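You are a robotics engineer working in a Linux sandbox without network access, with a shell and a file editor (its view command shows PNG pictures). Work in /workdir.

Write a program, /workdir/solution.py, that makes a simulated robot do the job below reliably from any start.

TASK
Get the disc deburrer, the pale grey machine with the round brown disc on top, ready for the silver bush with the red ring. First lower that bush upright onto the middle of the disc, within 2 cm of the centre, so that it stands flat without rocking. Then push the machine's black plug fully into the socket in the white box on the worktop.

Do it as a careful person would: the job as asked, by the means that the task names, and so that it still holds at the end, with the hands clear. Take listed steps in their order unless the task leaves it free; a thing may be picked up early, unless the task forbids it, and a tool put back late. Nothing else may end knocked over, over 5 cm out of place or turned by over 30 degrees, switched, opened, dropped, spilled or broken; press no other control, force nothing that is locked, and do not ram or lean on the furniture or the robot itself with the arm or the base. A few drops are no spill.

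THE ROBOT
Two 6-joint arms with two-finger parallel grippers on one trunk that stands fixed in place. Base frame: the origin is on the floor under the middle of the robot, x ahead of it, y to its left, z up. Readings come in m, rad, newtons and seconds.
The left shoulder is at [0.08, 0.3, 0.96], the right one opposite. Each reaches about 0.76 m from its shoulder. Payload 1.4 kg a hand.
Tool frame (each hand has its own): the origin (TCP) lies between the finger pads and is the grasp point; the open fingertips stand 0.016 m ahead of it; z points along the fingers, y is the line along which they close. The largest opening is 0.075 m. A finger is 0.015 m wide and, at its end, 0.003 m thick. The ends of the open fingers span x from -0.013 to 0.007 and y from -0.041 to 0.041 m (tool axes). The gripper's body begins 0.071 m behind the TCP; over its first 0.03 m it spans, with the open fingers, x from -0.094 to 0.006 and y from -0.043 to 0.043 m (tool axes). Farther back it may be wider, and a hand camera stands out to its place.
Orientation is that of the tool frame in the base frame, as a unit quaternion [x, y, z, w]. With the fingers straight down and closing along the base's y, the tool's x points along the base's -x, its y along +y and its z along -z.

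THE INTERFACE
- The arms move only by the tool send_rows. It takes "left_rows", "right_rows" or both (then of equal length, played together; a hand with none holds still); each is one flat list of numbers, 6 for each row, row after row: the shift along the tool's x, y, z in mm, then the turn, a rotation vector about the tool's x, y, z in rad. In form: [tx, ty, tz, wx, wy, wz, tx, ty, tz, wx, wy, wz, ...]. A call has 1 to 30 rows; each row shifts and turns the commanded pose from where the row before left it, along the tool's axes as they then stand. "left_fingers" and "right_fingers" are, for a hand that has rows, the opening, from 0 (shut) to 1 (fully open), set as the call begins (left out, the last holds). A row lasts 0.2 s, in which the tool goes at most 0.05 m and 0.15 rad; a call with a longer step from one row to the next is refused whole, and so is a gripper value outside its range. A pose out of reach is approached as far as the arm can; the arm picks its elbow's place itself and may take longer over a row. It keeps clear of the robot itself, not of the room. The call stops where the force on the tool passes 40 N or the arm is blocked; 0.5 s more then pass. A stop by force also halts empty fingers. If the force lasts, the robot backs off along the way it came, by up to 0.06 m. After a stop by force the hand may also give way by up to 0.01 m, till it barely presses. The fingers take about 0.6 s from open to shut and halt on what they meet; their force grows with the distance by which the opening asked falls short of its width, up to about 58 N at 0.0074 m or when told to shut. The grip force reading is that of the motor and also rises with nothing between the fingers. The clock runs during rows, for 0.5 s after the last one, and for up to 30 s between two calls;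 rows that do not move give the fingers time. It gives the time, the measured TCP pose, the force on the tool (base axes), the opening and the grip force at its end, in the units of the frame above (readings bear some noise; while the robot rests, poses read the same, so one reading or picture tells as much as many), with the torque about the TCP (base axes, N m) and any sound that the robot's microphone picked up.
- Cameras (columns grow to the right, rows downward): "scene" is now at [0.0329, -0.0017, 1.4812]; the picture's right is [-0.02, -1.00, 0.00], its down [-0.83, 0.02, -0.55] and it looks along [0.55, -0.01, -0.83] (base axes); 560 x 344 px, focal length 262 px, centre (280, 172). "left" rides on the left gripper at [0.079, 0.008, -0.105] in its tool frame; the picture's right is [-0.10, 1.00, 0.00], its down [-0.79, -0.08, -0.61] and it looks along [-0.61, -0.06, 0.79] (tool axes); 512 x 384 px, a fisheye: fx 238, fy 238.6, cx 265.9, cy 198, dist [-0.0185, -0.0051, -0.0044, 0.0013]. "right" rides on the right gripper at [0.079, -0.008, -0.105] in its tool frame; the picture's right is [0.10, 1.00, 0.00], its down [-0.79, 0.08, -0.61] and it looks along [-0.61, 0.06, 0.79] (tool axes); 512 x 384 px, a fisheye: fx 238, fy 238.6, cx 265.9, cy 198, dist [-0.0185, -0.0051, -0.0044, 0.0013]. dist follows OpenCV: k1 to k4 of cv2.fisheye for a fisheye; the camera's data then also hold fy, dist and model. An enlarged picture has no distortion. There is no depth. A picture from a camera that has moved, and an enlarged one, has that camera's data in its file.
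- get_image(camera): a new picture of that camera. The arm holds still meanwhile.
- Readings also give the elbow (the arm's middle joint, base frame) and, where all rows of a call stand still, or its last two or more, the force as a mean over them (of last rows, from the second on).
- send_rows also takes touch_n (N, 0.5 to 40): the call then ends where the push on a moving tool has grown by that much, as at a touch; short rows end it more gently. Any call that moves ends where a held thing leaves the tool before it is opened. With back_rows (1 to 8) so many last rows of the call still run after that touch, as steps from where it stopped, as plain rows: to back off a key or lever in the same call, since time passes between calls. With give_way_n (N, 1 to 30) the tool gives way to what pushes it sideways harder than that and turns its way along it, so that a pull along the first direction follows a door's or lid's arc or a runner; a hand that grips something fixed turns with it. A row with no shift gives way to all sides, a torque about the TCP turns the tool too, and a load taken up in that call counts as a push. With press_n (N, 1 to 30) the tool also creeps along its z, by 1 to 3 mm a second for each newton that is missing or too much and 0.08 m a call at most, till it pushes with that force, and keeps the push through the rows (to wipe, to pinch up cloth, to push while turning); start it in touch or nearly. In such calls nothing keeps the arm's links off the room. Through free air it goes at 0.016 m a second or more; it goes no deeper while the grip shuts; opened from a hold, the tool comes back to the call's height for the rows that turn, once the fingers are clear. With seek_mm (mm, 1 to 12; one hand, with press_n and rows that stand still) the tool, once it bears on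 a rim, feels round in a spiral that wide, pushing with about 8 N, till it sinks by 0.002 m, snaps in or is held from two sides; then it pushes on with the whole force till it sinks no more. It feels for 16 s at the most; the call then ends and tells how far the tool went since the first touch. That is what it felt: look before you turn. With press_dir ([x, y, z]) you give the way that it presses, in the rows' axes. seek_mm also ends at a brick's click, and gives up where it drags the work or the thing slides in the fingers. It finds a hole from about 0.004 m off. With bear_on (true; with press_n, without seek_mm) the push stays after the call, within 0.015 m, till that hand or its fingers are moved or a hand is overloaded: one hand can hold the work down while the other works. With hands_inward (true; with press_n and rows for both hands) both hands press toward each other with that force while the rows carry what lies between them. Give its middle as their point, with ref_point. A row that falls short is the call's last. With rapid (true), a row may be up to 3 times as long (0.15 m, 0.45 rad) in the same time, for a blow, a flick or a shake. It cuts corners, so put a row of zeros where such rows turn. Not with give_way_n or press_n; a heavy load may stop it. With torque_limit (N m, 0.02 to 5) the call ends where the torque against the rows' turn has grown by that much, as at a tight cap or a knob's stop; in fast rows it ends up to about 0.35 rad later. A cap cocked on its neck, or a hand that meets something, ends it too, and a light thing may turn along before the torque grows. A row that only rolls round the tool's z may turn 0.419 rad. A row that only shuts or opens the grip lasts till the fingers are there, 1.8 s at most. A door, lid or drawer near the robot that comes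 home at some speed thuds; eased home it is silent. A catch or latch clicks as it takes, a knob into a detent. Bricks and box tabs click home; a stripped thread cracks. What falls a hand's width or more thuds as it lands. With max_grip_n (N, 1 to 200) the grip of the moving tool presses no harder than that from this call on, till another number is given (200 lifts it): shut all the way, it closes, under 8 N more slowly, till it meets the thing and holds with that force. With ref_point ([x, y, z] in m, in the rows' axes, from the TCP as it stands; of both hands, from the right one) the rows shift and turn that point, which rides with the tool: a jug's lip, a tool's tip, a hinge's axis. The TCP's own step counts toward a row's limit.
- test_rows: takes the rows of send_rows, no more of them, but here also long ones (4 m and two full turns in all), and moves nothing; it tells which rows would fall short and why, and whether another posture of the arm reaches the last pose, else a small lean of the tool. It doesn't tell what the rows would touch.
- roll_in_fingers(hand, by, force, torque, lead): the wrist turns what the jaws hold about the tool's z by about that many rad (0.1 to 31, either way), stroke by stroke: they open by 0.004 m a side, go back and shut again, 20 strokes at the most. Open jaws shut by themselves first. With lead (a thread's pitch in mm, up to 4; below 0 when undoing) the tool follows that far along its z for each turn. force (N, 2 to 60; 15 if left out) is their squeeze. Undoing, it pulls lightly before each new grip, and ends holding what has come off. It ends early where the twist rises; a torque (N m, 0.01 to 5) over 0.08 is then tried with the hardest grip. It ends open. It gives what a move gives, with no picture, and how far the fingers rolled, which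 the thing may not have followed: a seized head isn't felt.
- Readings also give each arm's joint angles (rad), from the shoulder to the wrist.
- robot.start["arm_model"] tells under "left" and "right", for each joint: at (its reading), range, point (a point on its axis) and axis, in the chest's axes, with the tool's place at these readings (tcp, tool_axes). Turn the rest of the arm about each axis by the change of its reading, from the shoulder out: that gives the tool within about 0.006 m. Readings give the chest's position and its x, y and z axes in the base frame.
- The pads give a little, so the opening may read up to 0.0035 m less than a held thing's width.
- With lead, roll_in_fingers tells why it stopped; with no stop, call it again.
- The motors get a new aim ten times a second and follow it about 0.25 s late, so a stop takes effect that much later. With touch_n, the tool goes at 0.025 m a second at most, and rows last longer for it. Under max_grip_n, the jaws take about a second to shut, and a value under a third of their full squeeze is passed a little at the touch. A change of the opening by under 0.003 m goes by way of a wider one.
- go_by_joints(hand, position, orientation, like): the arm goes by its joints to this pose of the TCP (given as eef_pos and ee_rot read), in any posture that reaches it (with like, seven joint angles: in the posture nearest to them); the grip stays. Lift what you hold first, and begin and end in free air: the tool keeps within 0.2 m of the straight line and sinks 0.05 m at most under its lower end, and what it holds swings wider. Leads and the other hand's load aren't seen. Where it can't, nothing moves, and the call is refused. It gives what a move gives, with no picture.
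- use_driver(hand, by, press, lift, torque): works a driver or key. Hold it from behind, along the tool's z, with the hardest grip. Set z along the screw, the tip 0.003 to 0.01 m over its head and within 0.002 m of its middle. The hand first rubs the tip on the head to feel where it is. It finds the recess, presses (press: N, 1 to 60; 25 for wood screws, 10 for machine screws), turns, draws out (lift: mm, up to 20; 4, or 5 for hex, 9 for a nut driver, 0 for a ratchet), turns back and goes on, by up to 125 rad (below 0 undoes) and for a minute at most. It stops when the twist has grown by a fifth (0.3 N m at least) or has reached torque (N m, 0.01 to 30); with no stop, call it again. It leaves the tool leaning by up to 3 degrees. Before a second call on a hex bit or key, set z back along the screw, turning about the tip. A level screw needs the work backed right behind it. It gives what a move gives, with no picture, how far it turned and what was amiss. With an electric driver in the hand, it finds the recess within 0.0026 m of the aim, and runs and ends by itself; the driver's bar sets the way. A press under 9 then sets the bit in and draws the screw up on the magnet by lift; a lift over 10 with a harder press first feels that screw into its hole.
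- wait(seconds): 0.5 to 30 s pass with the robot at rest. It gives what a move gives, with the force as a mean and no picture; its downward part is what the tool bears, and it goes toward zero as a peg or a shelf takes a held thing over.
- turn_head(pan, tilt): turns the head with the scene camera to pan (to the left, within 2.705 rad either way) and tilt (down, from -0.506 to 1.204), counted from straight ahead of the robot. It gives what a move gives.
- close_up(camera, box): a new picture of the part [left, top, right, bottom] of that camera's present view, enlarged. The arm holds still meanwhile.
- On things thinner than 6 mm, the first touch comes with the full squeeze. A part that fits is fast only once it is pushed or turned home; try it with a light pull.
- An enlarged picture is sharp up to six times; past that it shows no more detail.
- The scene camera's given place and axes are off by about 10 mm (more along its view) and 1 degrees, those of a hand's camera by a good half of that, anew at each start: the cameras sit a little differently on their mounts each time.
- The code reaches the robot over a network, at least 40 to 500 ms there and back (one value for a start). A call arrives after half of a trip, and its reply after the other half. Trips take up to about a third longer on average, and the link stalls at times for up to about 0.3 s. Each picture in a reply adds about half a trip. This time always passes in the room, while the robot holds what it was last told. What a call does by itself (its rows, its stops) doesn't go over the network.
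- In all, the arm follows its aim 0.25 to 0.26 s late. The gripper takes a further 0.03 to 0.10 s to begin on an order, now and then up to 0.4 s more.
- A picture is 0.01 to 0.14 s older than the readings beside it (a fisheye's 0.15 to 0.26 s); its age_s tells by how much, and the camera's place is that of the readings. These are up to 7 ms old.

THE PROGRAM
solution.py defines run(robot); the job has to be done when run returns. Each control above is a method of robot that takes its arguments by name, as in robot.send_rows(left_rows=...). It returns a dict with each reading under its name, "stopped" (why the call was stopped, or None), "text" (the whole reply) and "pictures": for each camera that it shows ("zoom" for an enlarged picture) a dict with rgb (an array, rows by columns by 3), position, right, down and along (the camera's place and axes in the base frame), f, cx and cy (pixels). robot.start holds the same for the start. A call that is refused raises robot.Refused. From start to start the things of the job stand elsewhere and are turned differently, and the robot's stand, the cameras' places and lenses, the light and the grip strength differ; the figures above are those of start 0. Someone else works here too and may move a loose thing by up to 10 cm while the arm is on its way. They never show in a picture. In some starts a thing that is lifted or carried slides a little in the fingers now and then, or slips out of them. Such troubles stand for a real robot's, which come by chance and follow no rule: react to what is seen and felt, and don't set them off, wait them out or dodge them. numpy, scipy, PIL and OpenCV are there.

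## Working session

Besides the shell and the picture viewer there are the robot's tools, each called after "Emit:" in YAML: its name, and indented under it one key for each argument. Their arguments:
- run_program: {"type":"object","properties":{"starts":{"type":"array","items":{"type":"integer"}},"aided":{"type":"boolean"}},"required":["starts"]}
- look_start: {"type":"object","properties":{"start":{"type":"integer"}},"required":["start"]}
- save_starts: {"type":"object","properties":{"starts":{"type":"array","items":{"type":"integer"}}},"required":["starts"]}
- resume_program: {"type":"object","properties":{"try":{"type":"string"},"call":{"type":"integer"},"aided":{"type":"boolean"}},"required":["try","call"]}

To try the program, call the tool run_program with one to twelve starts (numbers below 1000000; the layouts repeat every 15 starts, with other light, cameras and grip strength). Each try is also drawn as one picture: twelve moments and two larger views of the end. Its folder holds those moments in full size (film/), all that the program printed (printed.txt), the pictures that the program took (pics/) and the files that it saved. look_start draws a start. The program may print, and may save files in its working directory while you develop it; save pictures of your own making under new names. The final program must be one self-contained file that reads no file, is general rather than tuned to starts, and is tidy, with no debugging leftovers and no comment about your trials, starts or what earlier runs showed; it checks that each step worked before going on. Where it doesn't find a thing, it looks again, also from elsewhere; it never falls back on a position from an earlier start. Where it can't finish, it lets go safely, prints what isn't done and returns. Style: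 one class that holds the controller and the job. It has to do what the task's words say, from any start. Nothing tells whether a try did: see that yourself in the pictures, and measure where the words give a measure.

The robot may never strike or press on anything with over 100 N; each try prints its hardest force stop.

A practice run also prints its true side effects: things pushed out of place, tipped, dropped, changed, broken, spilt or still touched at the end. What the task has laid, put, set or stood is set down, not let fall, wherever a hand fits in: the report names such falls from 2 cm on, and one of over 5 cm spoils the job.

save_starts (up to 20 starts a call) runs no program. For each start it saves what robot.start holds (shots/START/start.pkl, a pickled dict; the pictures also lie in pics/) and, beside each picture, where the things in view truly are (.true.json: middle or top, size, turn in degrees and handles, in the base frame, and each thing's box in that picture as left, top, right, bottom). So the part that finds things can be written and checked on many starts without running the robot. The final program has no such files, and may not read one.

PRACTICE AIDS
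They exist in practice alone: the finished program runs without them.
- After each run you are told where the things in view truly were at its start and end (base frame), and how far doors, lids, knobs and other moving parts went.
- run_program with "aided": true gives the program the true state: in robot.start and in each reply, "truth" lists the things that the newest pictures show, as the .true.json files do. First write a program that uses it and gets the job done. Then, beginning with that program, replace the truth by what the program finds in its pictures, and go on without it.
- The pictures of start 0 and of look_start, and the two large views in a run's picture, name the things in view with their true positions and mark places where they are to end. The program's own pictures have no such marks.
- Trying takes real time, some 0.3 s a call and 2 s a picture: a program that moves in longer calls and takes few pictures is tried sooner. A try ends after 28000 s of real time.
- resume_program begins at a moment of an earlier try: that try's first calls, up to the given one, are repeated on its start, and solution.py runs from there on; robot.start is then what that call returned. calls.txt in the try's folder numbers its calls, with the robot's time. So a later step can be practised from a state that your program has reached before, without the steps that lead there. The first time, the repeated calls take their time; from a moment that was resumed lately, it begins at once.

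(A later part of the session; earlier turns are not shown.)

```bash
cd /workdir/dev; cat p5.py; cat devtail.py; cat exp5.py exp_p.py exp_r.py
```

```text
    # ------------------------------------------------------------ the bush (left hand)

    def machine_bearings(self):
        corners = apply(self.machine, grid((-0.08, 0.08), (-0.085, 0.085), (-0.06, 0)))
        self.bearings("left", self.hand_view("left", corners, 0.02), find_machine, self.machine, 0.6)

    def bush_from_head(self):
        """Search the worktop round the machine, with the hand aside."""
        for place, azimuth in (([-0.18, 0.22, 0.12], -25), ([-0.2, 0.38, 0.14], -35), ([-0.22, 0.1, 0.16], 0)):
            self.go("left", self.reachable("left", hand_pose(at(self.machine) + place, azimuth, 45)))
            self.tag = 'first'  # dev
            self.machine_bearings()
            for side in (0.1, 0.25, -0.1):
                centre = at(self.machine) + [-0.03, side, -0.06]
                cam = self.head_view(centre, 0.45)
                cam["screens"] = self.screens("case", "bin")
                for lying, step in ((False, 0.002), (True, 0.003)):
                    poses = bush_poses(cam, self.surface(centre, 0.2, step), lying)
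                    found = find_bush(cam, poses, spread((0.01, 0.01, 0.003), (2, 2, 5)))
                    if found["score"] > 0.58:
                        return found["pose"]
        raise RuntimeError("the bush is not to be seen")

    def bush_at_hand(self, expected, span, degrees):
        """The bush as the left camera sees it, near an expected pose, or None."""
        cam = self.hand_view("left", apply(expected, np.outer((0, BUSH_HEIGHT), Z)), 0.025 + span)
        offsets, turns = np.linspace(-span, span, 13), np.radians(np.linspace(-degrees, degrees, 7))
        middle = pose(BUSH_HEIGHT / 2 * Z)
        poses = moved(expected @ middle, grid(offsets, offsets, offsets)[:, None], np.outer(turns, self.where("left")[:3, 1]))
        found = find_bush(cam, poses.reshape(-1, 4, 4) @ inv(middle), spread(0.006, 3))
        self.say('bush %.2f %.2f' % (found['score'], found['shown']))  # dev
        return found["pose"] if found["score"] > 0.45 else None

    def plan_bush(self, bush):
        """The hand's pose on the bush, as low as there is room for, from which it also reaches the disc."""
        height, azimuth, lean = np.meshgrid((0.025, 0.031, 0.049), np.arange(-80, 51, 5), np.arange(25, 71, 5), indexing="ij")
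        grips, ends = [hand_pose(at(P) + height[..., None] * Z, azimuth, lean) @ pose(-0.003 * Z) for P in (bush, self.machine)]
        cost = self.strain("left", grips, 0.048, 0.12) + self.strain("left", ends, 0.048).min(1, keepdims=True)
        cost += (azimuth / 250) ** 2 + ((lean - 45) / 45) ** 2 + (height - 0.025) / 0.02
        self.say('plan bush', np.round(cost.min(), 2), [v.flat[cost.argmin()] for v in (height, azimuth, lean)], loud=True)  # dev
        return grips.reshape(-1, 4, 4)[cost.argmin()]

    def plan_righting(self, bush):
        """The hand's pose on the neck of the lying bush, with the pads clear of the barrel so that it can swing."""
        along = unit(bush[:3, 2] * [1, 1, 0])
        back, askew, lean, roll = grid((0, 180), np.arange(-20, 21, 10), np.arange(0, 66, 5), np.arange(-25, 26, 5)).T
        neck, azimuth = apply(bush, RING * Z), heading(along) + back + askew
        below = about(Z, azimuth) @ about(X, roll) @ (-0.008 * Z)
        grips = hand_pose(neck + below, azimuth, lean, roll) @ pose([-0.007, 0, -0.016])
        pad = grid(np.linspace(-0.045, 0.007, 53), [0], np.linspace(-0.024, 0.016, 41))
        pad = apply(inv(bush) @ grips, pad[on_pad(pad) > -0.0005])
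        lowest = np.where(norm(pad[..., :2], axis=-1) < 0.012, pad[..., 2], np.inf).min(1)
        grips = moved(grips, np.outer(0.04 - lowest, along))
        cost = self.strain("left", grips, 0.038, 0.06) + (askew / 15) ** 2 + (roll / 20) ** 2 + ((lean - 20 - back / 6) / 45) ** 2
        self.say('plan righting', np.round(cost.min(), 2), [v[cost.argmin()] for v in (azimuth, askew, lean, roll)], loud=True)  # dev
        return grips[cost.argmin()]

    def reach_bush(self, bush, grip, opening):
        """Bring the open fingers round the bush, looking at it on the way down. Tells whether it was still there."""
        self.go("left", self.reachable("left", moved(grip, max(0.05, self.table + 0.16 - grip[2, 3]) * Z)), opening=opening)
        for rise, span in ((0.05, 0.014), (0.025, 0.008)):
            hover = self.reachable("left", raised(grip, rise))
            self.go("left", hover, speed=0.08)
            self.settle("left", hover, (0.002, 0.002, 0.004), 4)
            self.tag = 'rise %g' % rise  # dev
            seen = self.bush_at_hand(bush, span, 3)
            if seen is None:
                return False
            shift = apply(seen, BUSH_HEIGHT / 2 * Z) - apply(bush, BUSH_HEIGHT / 2 * Z)
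            self.say('bush shift', _mm(shift), 'tilt %.1f' % tilt(seen), self.true(BUSH))  # dev
            bush, grip = moved(bush, shift), moved(grip, shift)
        self.settle("left", self.reachable("left", raised(grip, 0.012)), (0.002, 0.002, 0.005), 3)
        self.settle("left", self.reachable("left", grip), 0.002)
        self.bush_held = inv(self.where("left")) @ bush
        return True

    def holds_bush(self):
        return 2 * NECK - 0.006 < self.width("left") < 2 * BARREL + 0.003

    def swing_bush(self, grip, angle):
        """From this grip on the lying bush, take its neck so many degrees over the edge of its foot.
        As far as there is room, the hand turns along and levels its fingers."""
        bush, shares = grip @ self.bush_held, np.linspace(0, angle / 90, 4)
        neck, edge = apply(bush, 0.05 * Z), at(bush) - BARREL * Z
        pivot, across = apply(inv(grip), neck), unit(np.cross(neck - edge, Z))
        helping = np.cross(grip[:3, 1], across) * np.sign(grip[:3, 1] @ across) + 0.3 * across
        swing = pose(edge, about(across, angle)) @ pose(-edge)
        goals = moved(grip @ pose(pivot), apply(swing, neck) - neck, np.outer(shares, helping)) @ pose(-pivot)
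        cost = self.strain("left", goals, 2 * NECK) + (norm(helping) * (1 - shares) / 0.4) ** 2
        goal, self.force["left"] = self.reachable("left", goals[cost.argmin()], pivot), 1.0 * (angle > 0)
        self.go("left", goal, speed=0.04)
        self.settle("left", goal, 0.003, 3, pivot)
        self.say('arc', angle, self.width('left'), self.true(BUSH), loud=True)  # dev
        return swing @ bush

    def right_bush(self, bush):
        """Stand the lying bush up, with a squeeze that lifts its neck and yet lets it swing."""
        if not self.reach_bush(bush, self.plan_righting(bush), 0.04):
            return
        grip, opening = self.where("left"), 2 * NECK - 0.0009
        for _ in range(4):
            self.fingers("left", opening)
            self.tag = 'swung'  # dev
            seen = self.bush_at_hand(self.swing_bush(grip, 25), 0.012, 25)
            if seen is None or tilt(seen) < 81:
                for angle in (45, 62, 76, 88):
                    self.swing_bush(grip, angle)
                return
            opening += 0.00025 * np.sign(seen[2, 3] - self.table - BARREL - 0.008)
            self.swing_bush(grip, 0)
            self.fingers("left", 0.032)

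    def set_bush(self):
        """Grip the bush, carry it over the machine and lower it onto the middle of the disc. Tells whether it got there."""
        self.fingers("left", 0)
        self.say('bush width %.1f' % (1000 * self.width('left')), self.true(BUSH), loud=True)  # dev
        here = self.where("left")
        bush, self.force["left"] = here @ self.bush_held, BUSH_WEIGHT
        if not self.holds_bush() or not self.go("left", moved(here, (self.machine[2, 3] + 0.025 - bush[2, 3]) * Z), speed=0.1):
            return False
        turns = np.arange(-100, 101, 5)
        for _ in range(2):
            self.tag = 'held'  # dev
            bush = self.bush_at_hand(self.where("left") @ self.bush_held, 0.012, 20)
            if bush is None or not self.holds_bush():
                return False
            self.say('in hand', _mm(twist(self.where('left') @ self.bush_held, bush)), self.width('left'), self.true(BUSH), loud=True)  # dev
            self.bush_held = inv(self.where("left")) @ bush
            ends = pose(at(self.machine), about(Z, turns) @ axes(levelled(bush))) @ inv(self.bush_held)
            end = ends[np.argmin(self.strain("left", ends, FULL) + (turns / 300) ** 2)]
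            over = moved(end, max(0.025, self.machine[2, 3] + 0.05 - (end @ self.mount["left"])[2, 3]) * Z)
            if len(turns) > 1:
                if not self.go("left", over, speed=0.1):
                    return False
                self.settle("left", over, 0.004, 2)
                self.machine_bearings()
                turns = np.zeros(1)
        self.go("left", moved(end, 0.018 * Z), speed=0.05)
        self.settle("left", moved(end, 0.012 * Z), (0.002, 0.002, 0.004), 3)
        self.settle("left", moved(end, 0.005 * Z), (0.002, 0.002, 0.003), 3)
        self.say('low', self.true(BUSH), loud=True)  # dev
        if not self.holds_bush():
            return False
        self.set_down("left")
        self.say('down', _mm(twist(end, self.where('left'))), self.true(BUSH), loud=True)  # dev
        self.fingers("left", FULL)
        return True

    def let_go(self, hand, opening, rise):
        """Open the fingers and lift them clear."""
        self.fingers(hand, opening)
        self.force[hand], here = 0.0, self.where(hand)
        self.go(hand, self.reachable(hand, moved(here, rise * Z - 0.015 * unit(here[:3, 2] * [1, 1, 0]))), speed=0.08)

    def stand_bush(self):
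        self.calibrate("left", 1)
        for _ in range(10):
            bush = self.bush_from_head()
            self.say('bush from head', _mm(at(bush) - at(self.machine)), self.true(BUSH), loud=True)  # dev
            if norm(at(bush) - at(self.machine)) < 0.014 and tilt(bush) < 8:
                self.boxes["bush"] = (bush @ pose(BUSH_HEIGHT / 2 * Z), (BARREL, BARREL, BUSH_HEIGHT / 2))
                return
            if tilt(bush) > 45:
                self.right_bush(bush)
            elif self.reach_bush(bush, self.plan_bush(bush), 0.052) and self.set_bush():
                self.go("left", raised(self.where("left"), 0.015) @ pose(-0.06 * Z), speed=0.08)
                continue
            self.say('failed', self.width('left'), self.true(BUSH), loud=True)  # dev
            self.let_go("left", 0.052, max(0.02, self.table + 0.18 - self.where("left")[2, 3]))
        raise RuntimeError("the bush does not stand on the middle of the disc")



# ================= dev only
import pickle as _pk, time as _tm
np.set_printoptions(precision=1, suppress=True, linewidth=170)
_LOG = []
BUSH = 'red-ringed short bush'
_PICS = []
def _mm(t): return np.round(t * [1000, 1000, 1000, 57.3, 57.3, 57.3][:len(t)], 1)
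_camera = camera
def camera(p):
    c = _camera(p); c['raw'] = p['rgb']; return c
_fit = fit
def _logged(name):
    f = globals()[name]
    def g(cams, *a, **k):
        r = f(cams, *a, **k)
        for n, cam in enumerate(cams if isinstance(cams, (list, tuple)) else [cams]):
            if not any(cam['raw'] is p for p in _PICS): _PICS.append(cam['raw'])
            o = r[0] if isinstance(r, list) else r
            if isinstance(r, list) and o['pose'] is not None: o = dict(o, pose=moved(o['pose'], o['shifts'][n]), joint=o['pose'])
            _LOG.append(dict(fn=name, pic=[cam['raw'] is p for p in _PICS].index(True), cam={k: cam[k] for k in ('pose', 'f', 'centre', 'screens', 'white', 'doubt') if k in cam}, view=n, white=dict(_JOB[0].white), views=len(cams) if isinstance(cams, (list, tuple)) else 1,
                         args=[x if not (isinstance(x, np.ndarray) and x.size > 200000) else None for x in a], kw=k, out=o, t=_JOB[0].now['time_s'], truth=_JOB[0].now.get('truth'), tag=_JOB[0].tag,
                         hand=(_JOB[0].where('right'), _JOB[0].width('right')), socket=getattr(_JOB[0], 'socket', None)))
        return r
    globals()[name] = g
for _n in ('find_socket', 'find_machine', 'find_bush', 'find_plug', 'find_held_plug'):
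    if _n in globals(): _logged(_n)
_JOB = [None]
class Dev(Job):
    tag = ''
    def __init__(s, robot):
        _JOB[0] = s; s.lines = []; s.moves = []; super().__init__(robot)
    def say(s, *a, loud=False):
        line = '%3d %5.1f ' % (s.robot.n, s.now['time_s']) + ' '.join(str(x) for x in a)
        s.lines.append(('*' if loud else ' ') + line)
        if loud and globals().get('LOUD'): print(line)
    def send(s, hand, aims, opening=None, **o):
        ok = super().send(hand, aims, opening, **o)
        s.moves.append((hand, s.aim[hand], s.read(hand), s.where(hand), s.joints(hand), s.now[hand + '_ft_force'], s.width(hand), s.now['time_s']))
        if not ok or 'hear' in s.now['text'] or 'sound' in s.now['text']: s.say('SEND', hand, ok, str(s.now['stopped'])[:85], [l[:90] for l in s.now['text'].split('\n') if 'reach' in l or 'sound' in l or 'hear' in l], loud=True)
        return ok
    def settle(s, hand, goal, *a, **k):
        n = len(s.moves); ok = super().settle(hand, goal, *a, **k)
        s.say('settle', hand, '%.1f' % (1000 * ok), len(s.moves) - n, _mm(twist(goal, s.where(hand))), 'lead', _mm(twist(s.read(hand), s.aim[hand])))
        return ok
    def bearings(s, hand, cam, finder, known, least):
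        b = s.where(hand); ok = super().bearings(hand, cam, finder, known, least)
        s.say('bearings', hand, ok is not None, '%.2f %.2f' % (_LOG[-1]['out']['score'], _LOG[-1]['out']['shown']), _mm(twist(b, s.where(hand))))
        return ok
    def tell(s, found, tag=None):
        if found['score']:
            P = found['pose']
            s.say('plug %s %.2f %.2f w%.0f' % (tag or s.tag, found['score'], found['shown'], found.get('worth', 0)), _mm(apply(P, -0.0103 * Z) - at(s.socket)), 'yaw %.0f tilt %.0f' % (heading(P[:3, 0]), tilt(P)), s.true())
    def true(s, name='disc deburrer plug'):
        T = {t['name']: t for t in s.now.get('truth', [])}
        if name in T:
            ref = s.T0['socket' if 'plug' in name else 'abrasive disc']['centre']; t = T[name]
            return 'TRUE %s yaw %s tilt %s' % (np.round((np.array(t['centre']) - [ref[0], ref[1], 0.909 if 'plug' in name else 0.87]) * 1000), t.get('yaw'), t.get('tilt'))
        return ''
    def close_up(s, name, low, high, size):
        low, high = np.clip(low, 0, size - 20), np.clip(high, 20, size)
        r = s.robot.close_up(camera=name, box=[int(v) for v in np.r_[low, np.maximum(high, low + 20)]])
        if 'truth' in r: s.now['truth'] = r['truth']
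        return camera(r['pictures']['zoom'])
    def snap(s, cam, tag):
        _PICS.append(cam['raw']); _LOG.append(dict(fn='snap', pic=len(_PICS) - 1, cam={k: cam[k] for k in ('pose', 'f', 'centre', 'screens')}, args=[], kw={}, out=None, t=s.now['time_s'], truth=s.now.get('truth'), tag=tag))
    def dump(s):
        state = {k: v for k, v in s.__dict__.items() if k not in ('robot', 'now')}
        _pk.dump(dict(log=_LOG, pics=_PICS, state=state), open('log.pkl', 'wb'))
        open('lines.txt', 'w').write('\n'.join(s.lines) + '\n')
import copy as _cp
class _Counted:
    def __init__(s, robot): s.r = robot; s.n = 0; s.start = robot.start; s.Refused = robot.Refused; s.shots = {}
    def __getattr__(s, name):
        f = getattr(s.r, name)
        def g(**k):
            if _JOB[0] is not None:
                s.shots[s.n] = _cp.deepcopy({k: v for k, v in _JOB[0].__dict__.items() if k not in ('robot', 'now', 'lines', 'moves', 'wide', 'fisheye', 'calibrate', 'plan_plug', 'holds_plug')})
            s.n += 1
            return f(**k)
        return g
def run(robot):
    robot = _Counted(robot)
    if 'RESUME' in globals():
        old = _pk.load(open('/workdir/runs/%s/log.pkl' % RESUME[0], 'rb'))
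        job = Dev.__new__(Dev); job.__dict__.update(old['state']); job.__dict__.update(old['state'].get('shots', {}).get(RESUME[1], {}))
        job.robot, job.now, job.lines, job.moves = robot, dict(old['state'].get('last', {}), **robot.start), [], []; _JOB[0] = job; job.shots = None; job.last = None
        robot.n = RESUME[1]
    else:
        job = Dev(robot)
        job.T0 = {t['name']: t for t in robot.start.get('truth', [])}
    try:
        main(job)
    except RuntimeError as e:
        job.say('GAVE UP', e, loud=True); print(e)
    except Exception as e:
        import traceback; tb = traceback.extract_tb(e.__traceback__)
        job.say('CRASH', repr(e), [(t.name, t.lineno) for t in tb[-4:]], loud=True); print('CRASH', repr(e))
    finally:
        job.shots = robot.shots; job.last = {k: v for k, v in job.now.items() if k != 'pictures'}
        job.dump()
def main(job):
    job.work()
def main(job):
    job.survey()
    job.boxes["bush"] = (job.machine @ pose(BUSH_HEIGHT / 2 * Z), (BARREL, BARREL, BUSH_HEIGHT / 2))
    job.plug_up()
    job.park("right")
RESUME=('074_start43',161)
def main(job):
    job.tag='over'; job.plug_in_fingers()
    job.say('insert',job.insert(),loud=True)
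    job.step_back()
    job.say('sunk %.1f' % (1000 * job.sunk()), job.true(), loud=True)
```

```bash
cd /workdir/dev; cat p6.py
```

```text
    # ------------------------------------------------------------ seeing the plug

    def socket_bearings(self, margin=0.012):
        corners = apply(self.socket, grid((-0.042, 0.042), (-0.042, 0.042), [0]))
        cam = self.hand_view("right", corners, margin)
        cam["screens"] += [cuboid(self.plug, PLUG + 0.002), *self.screens("case")]
        socket = self.bearings("right", cam, find_socket, self.socket, 0.45)
        if socket is not None:
            self.white["right"] = plate_colour(cam, socket)
        return socket is not None

    def plug_views(self, point, span, wide=0.15):
        """Pictures of a point from the right hand and from the head."""
        hand, head, H = self.hand_view("right", point, span), self.head_view(point, wide), self.lever("right", point)[:3]
        hand.update(dull=dullness(hand, self.white["right"]), doubt=H @ self.doubt["right"] @ H.T)
        head.update(dull=dullness(head, self.white["scene"]), screens=hand_solids(self.where("right"), self.width("right")))
        for cam in (hand, head):
            cam["screens"] += self.screens("socket", "case")
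        return hand, head

    def plug_in(self, cams, guesses, sigma, trust, least):
        """Take the plug's pose from the best fit to both pictures, and correct the hand's pose by it. Tells whether it shows."""
        found = find_plug(cams, guesses, sigma, self.plug, trust)[0]
        self.tell(found)  # dev
        if found["score"] < 0.42 or found["worth"] < least:
            return False
        self.plug, self.unsure = found["pose"], found["unsure"]
        share = np.linalg.solve(cams[0]["doubt"] + sightline(cams[0], self.plug), found["shifts"][0])
        self.fault["right"] -= self.doubt["right"] @ self.lever("right", at(self.plug))[:3].T @ share
        return True

    def plug_poses(self, span, step, leans):
        """Poses near the plug's last one: on the worktop with each range of lean, on the socket's box, and in the socket."""
        places, turns = self.surface(at(self.plug), span, step), about(Z, np.arange(0, 180, 15))
        low, plate = places[places[:, 2] < self.table + 0.01], places[np.abs(places[:, 2] - self.socket[2, 3]) < 0.001]
        for lean in leans:
            yield resting(low, leanings(*lean)[:, None] @ turns)
        yield resting(plate, leanings(*leans[0])[:, None] @ turns)
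        yield self.seat(np.arange(0, 0.02, 0.002))

    def plug_candidates(self, cam):
        """The best few fits to one picture, anywhere that the cord reaches."""
        groups = self.plug_poses(0.1, 0.004, [(0, 0), (10, 40), (40, 66), (66, 100)])
        guesses = sum((plug_guesses(cam, poses, 6) for poses in groups), [])
        return [found for found in find_plug([cam], guesses, spread((0.005, 0.005, 0.002), 8), self.plug, 0)[:10] if found["score"]]

    def locate_plug(self):
        """Search for the plug with the hand aside: in the picture of one camera, and for the distance in that of the other."""
        centre = at(self.socket) + [0.06, -0.01, 0]
        for place, azimuth, first in (([-0.03, -0.14, 0.11], 60, 1), ([0.03, -0.13, 0.11], 75, 0), ([-0.08, -0.1, 0.14], 35, 0),
                                      ([0.0, -0.18, 0.07], 65, 1)):
            self.go("right", self.reachable("right", hand_pose(at(self.socket) + place, azimuth, 45), margin=0.25))
            self.tag = 'aside'  # dev
            self.plug = pose(centre)
            if not self.socket_bearings(0.05):
                continue
            self.tag = 'head'  # dev
            wide = self.plug_views(centre, 0.11, 0.3)[first]
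            fits = self.plug_candidates(wide)
            if fits:
                self.tell(fits[0])  # dev
                self.tag = 'head2'  # dev
                cams = self.plug_views(at(fits[0]["pose"]), 0.07, 0.2)
                guesses = [found["pose"] for found in fits] + deepened(wide, cams[1 - first], fits, 0.06)
                if self.plug_in(cams, guesses, spread(0.005, 8), 0, 15):
                    self.draped = draped_side(cams[1], self.plug) * (tilt(self.plug) < 15)
                    return
        raise RuntimeError("the plug is not to be seen")

    def plug_at_hand(self, span):
        """Look for the plug near its last place."""
        self.socket_bearings()
        cams, offsets = self.plug_views(at(self.plug), 0.035 + span), np.arange(-0.008, 0.009, 0.002)
        near = moved(self.plug, grid(offsets, offsets) @ cams[0]["pose"][:3, :2].T)
        guesses = sum((plug_guesses(cams[0], poses, 6) for poses in [near, *self.plug_poses(span, 0.004, [(0, 45)])]), [])
        return self.plug_in(cams, guesses, spread(0.002, 6), 6, 9)

    def plug_in_fingers(self):
        """Find how the plug lies in the fingers. It is most apt to have swung between them."""
        self.plug = self.where("right") @ self.plug_held
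        self.socket_bearings()
        here, held = self.where("right"), moved(self.plug_held, -self.plug_held[1, 3] * Y)
        offsets, swings, skews = np.arange(-0.012, 0.013, 0.003), np.radians(np.arange(-30, 31, 10)), np.radians([-14, 0, 14])
        poses = here @ moved(held, grid(offsets, [-0.002, 0.002], offsets)[:, None], grid(skews, swings, skews)).reshape(-1, 4, 4)
        self.plug = here @ self.plug_held
        cams = self.plug_views(at(self.plug) - 0.005 * Z, 0.045)
        if not (self.holds_plug() and self.plug_in(cams, sum((plug_guesses(cam, poses, 8, [0]) for cam in cams), []), spread(0.004, 5), 7, 11)):
            return False
        self.say('held', _mm(twist(self.plug_held, inv(self.where("right")) @ self.plug)), self.width('right'))  # dev
        self.plug_held = inv(self.where("right")) @ self.plug
        return True

    def pins(self, known=()):
        """Where the plug's pins end, from the middle of the socket, given that they end at zero on the known axes."""
        tips, known = apply(self.plug, -PINS * Z) - at(self.socket), list(known)
        return tips - self.unsure[:, known] @ inv(self.unsure[np.ix_(known, known)]) @ tips[known]

    def sunk(self):
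        """How deep the pins are in the socket."""
        shift = self.pins((0, 1)) - self.pins()
        agrees = shift @ inv(self.unsure + 0.0012 ** 2 * np.eye(3)) @ shift < 12
        return -self.pins((0, 1))[2] * (agrees and tilt(self.plug) < 18 and abs(self.cord_heading(self.plug)) < 15)

    # ------------------------------------------------------------ planning a grip on the plug

    def cord_heading(self, plug):
        """How far a plug is turned from its seat, counted the way that does not wind the cord round it."""
        return (heading(-levelled(plug)[..., :3, 1] @ axes(self.socket)) + 140) % 360 - 140

    def seat(self, depth=0.0):
        """The plug's pose on the middle of the socket, with the cord leaving to the back and the pins so deep."""
        return self.socket @ pose(np.multiply.outer(PINS - depth, Z), about(Z, 90))

    def ledges(self):
        """Poses in which the plug can be left for a new grip: its pins hook over the worktop's edge against the cord's pull."""
        along, spin = grid((0.076, 0.092), (170, 182, 194, 206)).T
        return self.socket @ pose(np.outer(along, X) + [0, self.edge - 0.007, PLUG[2] - 0.039], about(Z, spin))

    def misfit(self, plugs, held, degrees):
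        """What speaks against giving a plug that is held like this these poses: how far askew it has to be, want of room,
        and a hand that would have to turn the wrong way round."""
        hands = self.reachable("right", plugs @ inv(held), apply(held, -PINS * Z))
        askew = twist(plugs, hands @ held) / spread(0.005, degrees)
        azimuth = (heading(hands[..., :3, 1]) + 90) % 360 - 180 + self.cord_heading(self.plug) - self.cord_heading(plugs)
        return (askew ** 2).sum(-1) + self.crowding(hands, breadth(held) + 0.004) + 50 * (np.abs(azimuth) > 180)

    def seating(self, held):
        return self.misfit(self.seat(0.006), held, (7, 7, 4))

    def resting(self, held):
        return self.misfit(self.ledges()[:, None], held, 12) + ((self.cord_heading(self.ledges())[:, None] - 80) / 28) ** 2

    def plan_plug(self, tried):
        """Choose a grip that the hand can take where the plug is, and keep into the socket or else to the worktop's edge.
        The fingers may come a little askew: the plug turns to them as they shut. Gives the hand's pose and its opening."""
        grips, kind, cost = plug_grips(self.draped)
        use = (self.plug @ grips)[:, 2, 2] < -0.1
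        grips, kind, cost = grips[use], kind[use], cost[use]
        lean = np.degrees(np.arctan2(-grips[:, 2, 0], -grips[:, 2, 2]))
        direct = self.seating(inv(grips)) + ((lean - 35) / np.where(lean > 35, 24, 60)) ** 2
        sequel = np.minimum(direct, self.resting(inv(grips)).min(0) + self.detour)
        k, yaw, roll = grid(np.flatnonzero(sequel < sequel.min() + 12), np.arange(-18, 19, 6), np.arange(-15, 16, 5)).T
        swivel, rolled = np.array(GRIPS)[kind[k], :2].T
        later = sequel[k] + (yaw / np.where(swivel % 180 == 0, 18, np.where(swivel % 90 == 0, 12, 1))) ** 2
        later += (roll / np.where((swivel % 90 == 0) & (rolled == 0), 16, 9)) ** 2
        use = np.argsort(later + cost[k])[:30000]
        k, later = k[use], later[use]
        skews = pose(0 * Z, about(Z, yaw[use]) @ turn(np.radians(roll[use])[:, None] * (about(Z, swivel[use]) @ Y)))
        hands = self.plug @ skews @ grips[k]
        for margin, slack in ((0.07, 0.04), (0.25, 0.09)):
            later += (norm(twist(hands, self.reachable("right", hands, margin=margin)), axis=1) / slack) ** 2
        later += 0.2 * norm(twist(self.where("right"), hands)[:, 3:], axis=1)
        for before in tried:
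            later += 0.7 * np.exp(-(norm(twist(before, hands) / spread(0.02, 15), axis=1)) ** 2)
        use = np.argsort(later + cost[k] + np.sqrt(self.crowding(hands, breadth(inv(hands) @ self.plug) + 0.008)))[:300]
        shifts, spare = pose(grid(np.arange(-0.006, 0.007, 0.002), [0], np.arange(-0.004, 0.005, 0.002))), np.arange(0.007, 0.021, 0.003)
        hands, k = hands[use, None] @ shifts, k[use]
        pads = np.array([pad_cost(inv(self.plug) @ hand, GRIPS[n], self.draped) for hand, n in zip(hands, kind[k])])
        openings = np.minimum(breadth(inv(hands) @ self.plug)[..., None] + spare, FULL)
        total = (later[use, None] + pads + (norm(at(shifts), axis=1) / 0.015) ** 2)[..., None] + 2 * np.exp(-spare / 0.005)
        total += self.crowding(hands[:, :, None], openings)
        best = np.unravel_index(total.argmin(), total.shape)
        grip, self.plug_held = hands[best[:2]], inv(grips[k[best[0]]] @ shifts[best[1]])
        slants = np.linspace(0, 0.6, 7)
        ways = unit(Z - grip[:3, 1] * grip[2, 1]) + np.outer(slants, np.cross(Z, grip[:3, 1]))
        path = moved(grip, np.geomspace(0.005, 0.06, 6)[:, None, None] * ways)
        hindrance = self.crowding(path, openings[best]) + snag_cost(inv(self.plug) @ path, GRIPS[kind[k[best[0]]]], self.draped)
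        self.way_in = ways[np.argmin(hindrance.sum(0) + slants)]
        n = k[best[0]]; sk = np.degrees(twist(inv(self.plug_held), inv(self.plug) @ grip)[3:]); self.say('plan e %.0f kind %s lean %.0f yaw %.0f roll %.0f az %.0f open %.0f slant %.1f gap %.1f pads %.1f %s %.1f cost %.2f' % (self.cord_heading(self.plug), GRIPS[kind[n]][:2], lean[n], sk[2], sk[:2] @ (about(Z, GRIPS[kind[n]][0]) @ Y)[:2], (heading(grip[:3, 1]) + 90) % 360 - 180, openings[best] * 1000, norm(self.way_in[:2]), 1000 * clearance(grip, openings[best], self.boxes.values()), pads[best[:2]], 'seat' if direct[n] == sequel[n] else 'ledge', sequel[n], total.min()), _mm(at(inv(self.plug_held))), loud=True)  # dev
        return grip, openings[best]

    # ------------------------------------------------------------ the plug (right hand)

    def before(self, grip, way, margin):
        """The pose so far short of a grip on the plug."""
        return self.reachable("right", moved(grip, way * self.way_in), margin=margin)

    def take_plug(self, tried):
        """Grip and lift the plug. Tells whether the fingers hold it."""
        grip, opening = self.plan_plug(tried)
        for _ in range(3):
            here, planned, hover = self.where("right"), grip, self.before(grip, 0.05, 0.25)
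            above = moved(here, max(0, hover[2, 3] - here[2, 3]) * Z)
            self.go("right", self.reachable("right", above, margin=0.25), hover, opening=opening)
            self.settle("right", hover, (0.003, 0.003, 0.006), 2)
            self.tag = 'hover'  # dev
            if not self.plug_at_hand(0.024):
                return False
            grip, opening = self.plan_plug(tried)
            if norm(twist(planned, grip) / spread(0.02, 20)) < 1:
                break
        tried.append(grip)
        self.fingers("right", opening)
        self.settle("right", self.before(grip, 0.025, 0.18), (0.002, 0.002, 0.004), 3)
        self.plug_stood = self.plug
        self.tag = 'low'  # dev
        if not self.plug_at_hand(0.008) or norm(twist(self.plug_stood, self.plug) / spread(0.01, 15)) > 1:
            return False
        grip = moved(grip, at(self.plug) - at(self.plug_stood))
        self.settle("right", self.before(grip, 0.012, 0.1), (0.0015, 0.0015, 0.004), 4)
        self.settle("right", self.before(grip, 0, 0.05), (0.0015, 0.0015, 0.002), 4)
        if norm(at(self.where("right")) - at(grip)) > 0.006:
            self.say('short', _mm(at(self.where("right")) - at(grip)), self.true(), loud=True); self.snap(self.hand_view("right", at(self.plug), 0.05), 'at')  # dev
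            return False
        self.say('at', _mm(at(self.where("right")) - at(grip)), self.true(), loud=True); self.snap(self.hand_view("right", at(self.plug), 0.05), 'at')  # dev
        self.fingers("right", 0)
        self.say('width %.1f for %.1f' % (1000 * self.width("right"), 1000 * breadth(self.plug_held)), self.true(), loud=True)  # dev
        if not self.holds_plug():
            return False
        self.tag = 'lifted'  # dev
        self.go("right", self.before(grip, 0.05, 0.2), speed=0.06)
        self.plug_in_fingers()
        return self.holds_plug()

    def holds_plug(self):
        return 0.03 < self.width("right") < 0.061

    def holding(self, plug):
        """The hand's pose that gives the held plug this pose, or as nearly as the arm can."""
        return self.reachable("right", plug @ inv(self.plug_held), apply(self.plug_held, -PINS * Z), 0.08)

    def aloft(self, plug):
        """A pose of the plug above this one, where the cord hangs free of the socket's box and is not yet taut."""
        plug = moved(plug, (self.socket[2, 3] + PINS + 0.035 - plug[2, 3]) * Z)
        cord = apply(plug, -0.033 * Y) - apply(self.machine, CORD_ROOT)
        return moved(plug, -unit(cord) * max(0, norm(cord) - CORD))

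    def hold_at(self, goal, within, tries):
        """Bring the held plug's pins to a pose."""
        self.settle("right", self.holding(goal), within, tries, apply(self.plug_held, -PINS * Z), 0.06)

    def carry_plug(self, goal, way):
        """Take the held plug up, round and across, and down along a way to a little short of a pose."""
        start, end = self.where("right") @ self.plug_held, moved(goal, 0.02 * way)
        share, spin = np.linspace(0, 1, 4), self.cord_heading(goal) - self.cord_heading(start)
        path = pose(at(start) + np.outer(share ** 2, at(goal) + 0.05 * way - at(start)), about(Z, share * spin) @ axes(levelled(start)))
        self.go("right", *[self.holding(self.aloft(P)) for P in path], self.holding(end), speed=0.1)
        if self.holds_plug():
            self.hold_at(moved(goal, 0.012 * way), (0.003, 0.003, 0.005), 3)

    def put_plug(self):
        """Put the held plug into the socket, or else down: at the worktop's edge for a better grip, or where it stood."""
        direct, rests = self.seating(self.plug_held[None])[0], self.resting(self.plug_held[None])[:, 0]
        self.say('seating %.2f resting %.2f' % (direct, rests.min()), loud=True)  # dev
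        if direct < min(10, rests.min() + self.detour + 1):
            self.carry_plug(self.seat(), Z)
            self.tag = 'over'  # dev
            if self.plug_in_fingers() and self.insert():
                return
        if self.holds_plug():
            rests, self.detour = self.resting(self.plug_held[None])[:, 0], self.detour + 3
            goal, way = (self.ledges()[rests.argmin()], unit(Z - 0.3 * self.socket[:3, 1])) if rests.min() < 8 else (self.plug_stood, self.way_in)
            self.carry_plug(goal, way)
            self.tag = 'ledge'  # dev
            self.plug_in_fingers()
            self.hold_at(moved(goal, 0.002 * Z), (0.003, 0.003, 0.003), 3)
            self.say('stand', self.true(), loud=True)  # dev

    def push(self, force):
        """Press the held plug down with a little twist to and fro, ease off and look. Tells whether it is still held."""
        self.exert("right", -force, speed=0.05)
        pins = pose(apply(self.read("right") @ self.plug_held, -PINS * Z))
        self.glide("right", pins @ pose(0 * Z, about(Z, np.array([5, -5, 0]))) @ inv(pins) @ self.aim["right"], 0.05)
        self.ease("right")
        self.tag = 'pushed'  # dev
        seen = self.plug_in_fingers()
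        self.say('pushed', force, _mm(self.pins()), 'sunk %.1f' % (1000 * self.sunk()), self.true(), loud=True)  # dev
        return seen

    def insert(self):
        """Lower the pins onto the holes and push; where they miss, draw them over the plate toward the holes.
        Tells whether they are in."""
        for _ in range(3):
            self.hold_at(moved(self.seat(), 0.005 * Z), (0.0015, 0.0015, 0.003), 4)
            self.tag = 'aim'  # dev
            if not (self.plug_in_fingers() or self.plug_in_fingers()):
                return False
            self.hold_at(moved(self.seat(), 0.003 * Z), (0.001, 0.001, 0.003), 5)
            self.say('aimed', _mm(apply(self.where('right') @ self.plug_held, -PINS * Z) - at(self.socket)), self.true(), loud=True)  # dev
            self.glide("right", [moved(self.aim["right"], -0.005 * Z)], 0.02)
            self.exert("right", -4, speed=0.05)
            for _ in range(4):
                self.hold_at(self.seat(), 0.0015, 6)
                self.say('slid', _mm(apply(self.where('right') @ self.plug_held, -PINS * Z) - at(self.socket)), self.true(), loud=True)  # dev
                if not self.push(10) or 0.0015 < self.sunk() < 0.005 and not self.push(16):
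                    return False
                if self.sunk() > 0.0035:
                    return True
            self.exert("right", 0)
            self.glide("right", [moved(self.aim["right"], 0.006 * Z)], 0.03)
        return False

    def press_home(self, force):
        """Push on the plug's back with the shut fingertips, gently at first and then briefly with this force."""
        tip, top = np.array([0.005, 0, 0.016]), apply(self.seat(self.sunk()), 0.012 * Z)
        azimuth, lean = grid(np.arange(-20, 41, 5), np.arange(10, 60, 5)).T
        poses = hand_pose(top, azimuth, lean) @ pose(-tip)
        goal = poses[np.argmin(self.strain("right", poses, 0.0) + (lean / 70) ** 2)]
        self.go("right", moved(goal, 0.025 * Z), speed=0.08, opening=0)
        self.settle("right", moved(goal, 0.01 * Z), (0.003, 0.003, 0.005), 2, tip)
        self.socket_bearings()
        self.settle("right", moved(goal, 0.003 * Z), (0.0015, 0.0015, 0.004), 4, tip)
        self.glide("right", [moved(self.aim["right"], -0.006 * Z)], 0.03)
        if self.exert("right", -8) and self.exert("right", -16):
            self.say('tip', _mm(apply(self.where('right'), tip) - at(self.socket)), self.true(), loud=True)  # dev
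            if (np.abs(apply(self.where("right"), tip) - at(self.socket)) < (0.011, 0.011, 0.037)).all():
                self.exert("right", -force, speed=0.24)
            self.say('pressed', self.now['right_ft_force'], _mm(apply(self.where('right'), tip) - at(self.socket)), self.true(), loud=True)  # dev
        self.force["right"] = 0.0
        self.go("right", self.reachable("right", moved(goal, 0.04 * Z)), speed=0.2)

    def step_back(self):
        """Let go of the plug, rise clear of it and see where it is."""
        self.fingers("right", min(FULL, max(0.05, self.width("right") + 0.014)))
        self.say('open', self.true(), loud=True)  # dev
        self.force["right"], here, seated = 0.0, self.where("right"), self.sunk() > 0.002
        self.go("right", self.reachable("right", raised(here, max(0.01, self.socket[2, 3] + 0.075 - here[2, 3])), margin=0.2), speed=0.1)
        if seated:
            self.go("right", self.reachable("right", hand_pose(at(self.socket) + [-0.01, 0, 0.08], 10, 35), margin=0.2), speed=0.1, opening=0.06)
            self.tag = 'left'  # dev
        if not (seated and self.plug_at_hand(0.008) and self.sunk() > 0.002):
            self.locate_plug()

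    def plug_up(self):
        self.calibrate("right", -1)
        self.locate_plug()
        tried, forces = [], [42, 38, 32]
        for _ in range(9):
            if self.sunk() > 0.002 and forces:
                self.press_home(forces.pop())
            elif self.take_plug(tried):
                self.put_plug()
            self.step_back()
            self.say('sunk %.1f' % (1000 * self.sunk()), self.true(), loud=True)  # dev
            if self.sunk() > (0.015 if self.snapped else 0.018):
                self.say('DONE', self.true(), loud=True)  # dev
                return
        raise RuntimeError("the plug is not in its socket")

    def work(self):
        self.survey()
        self.stand_bush()
        self.park("left")
        self.plug_up()
        self.park("right")
```

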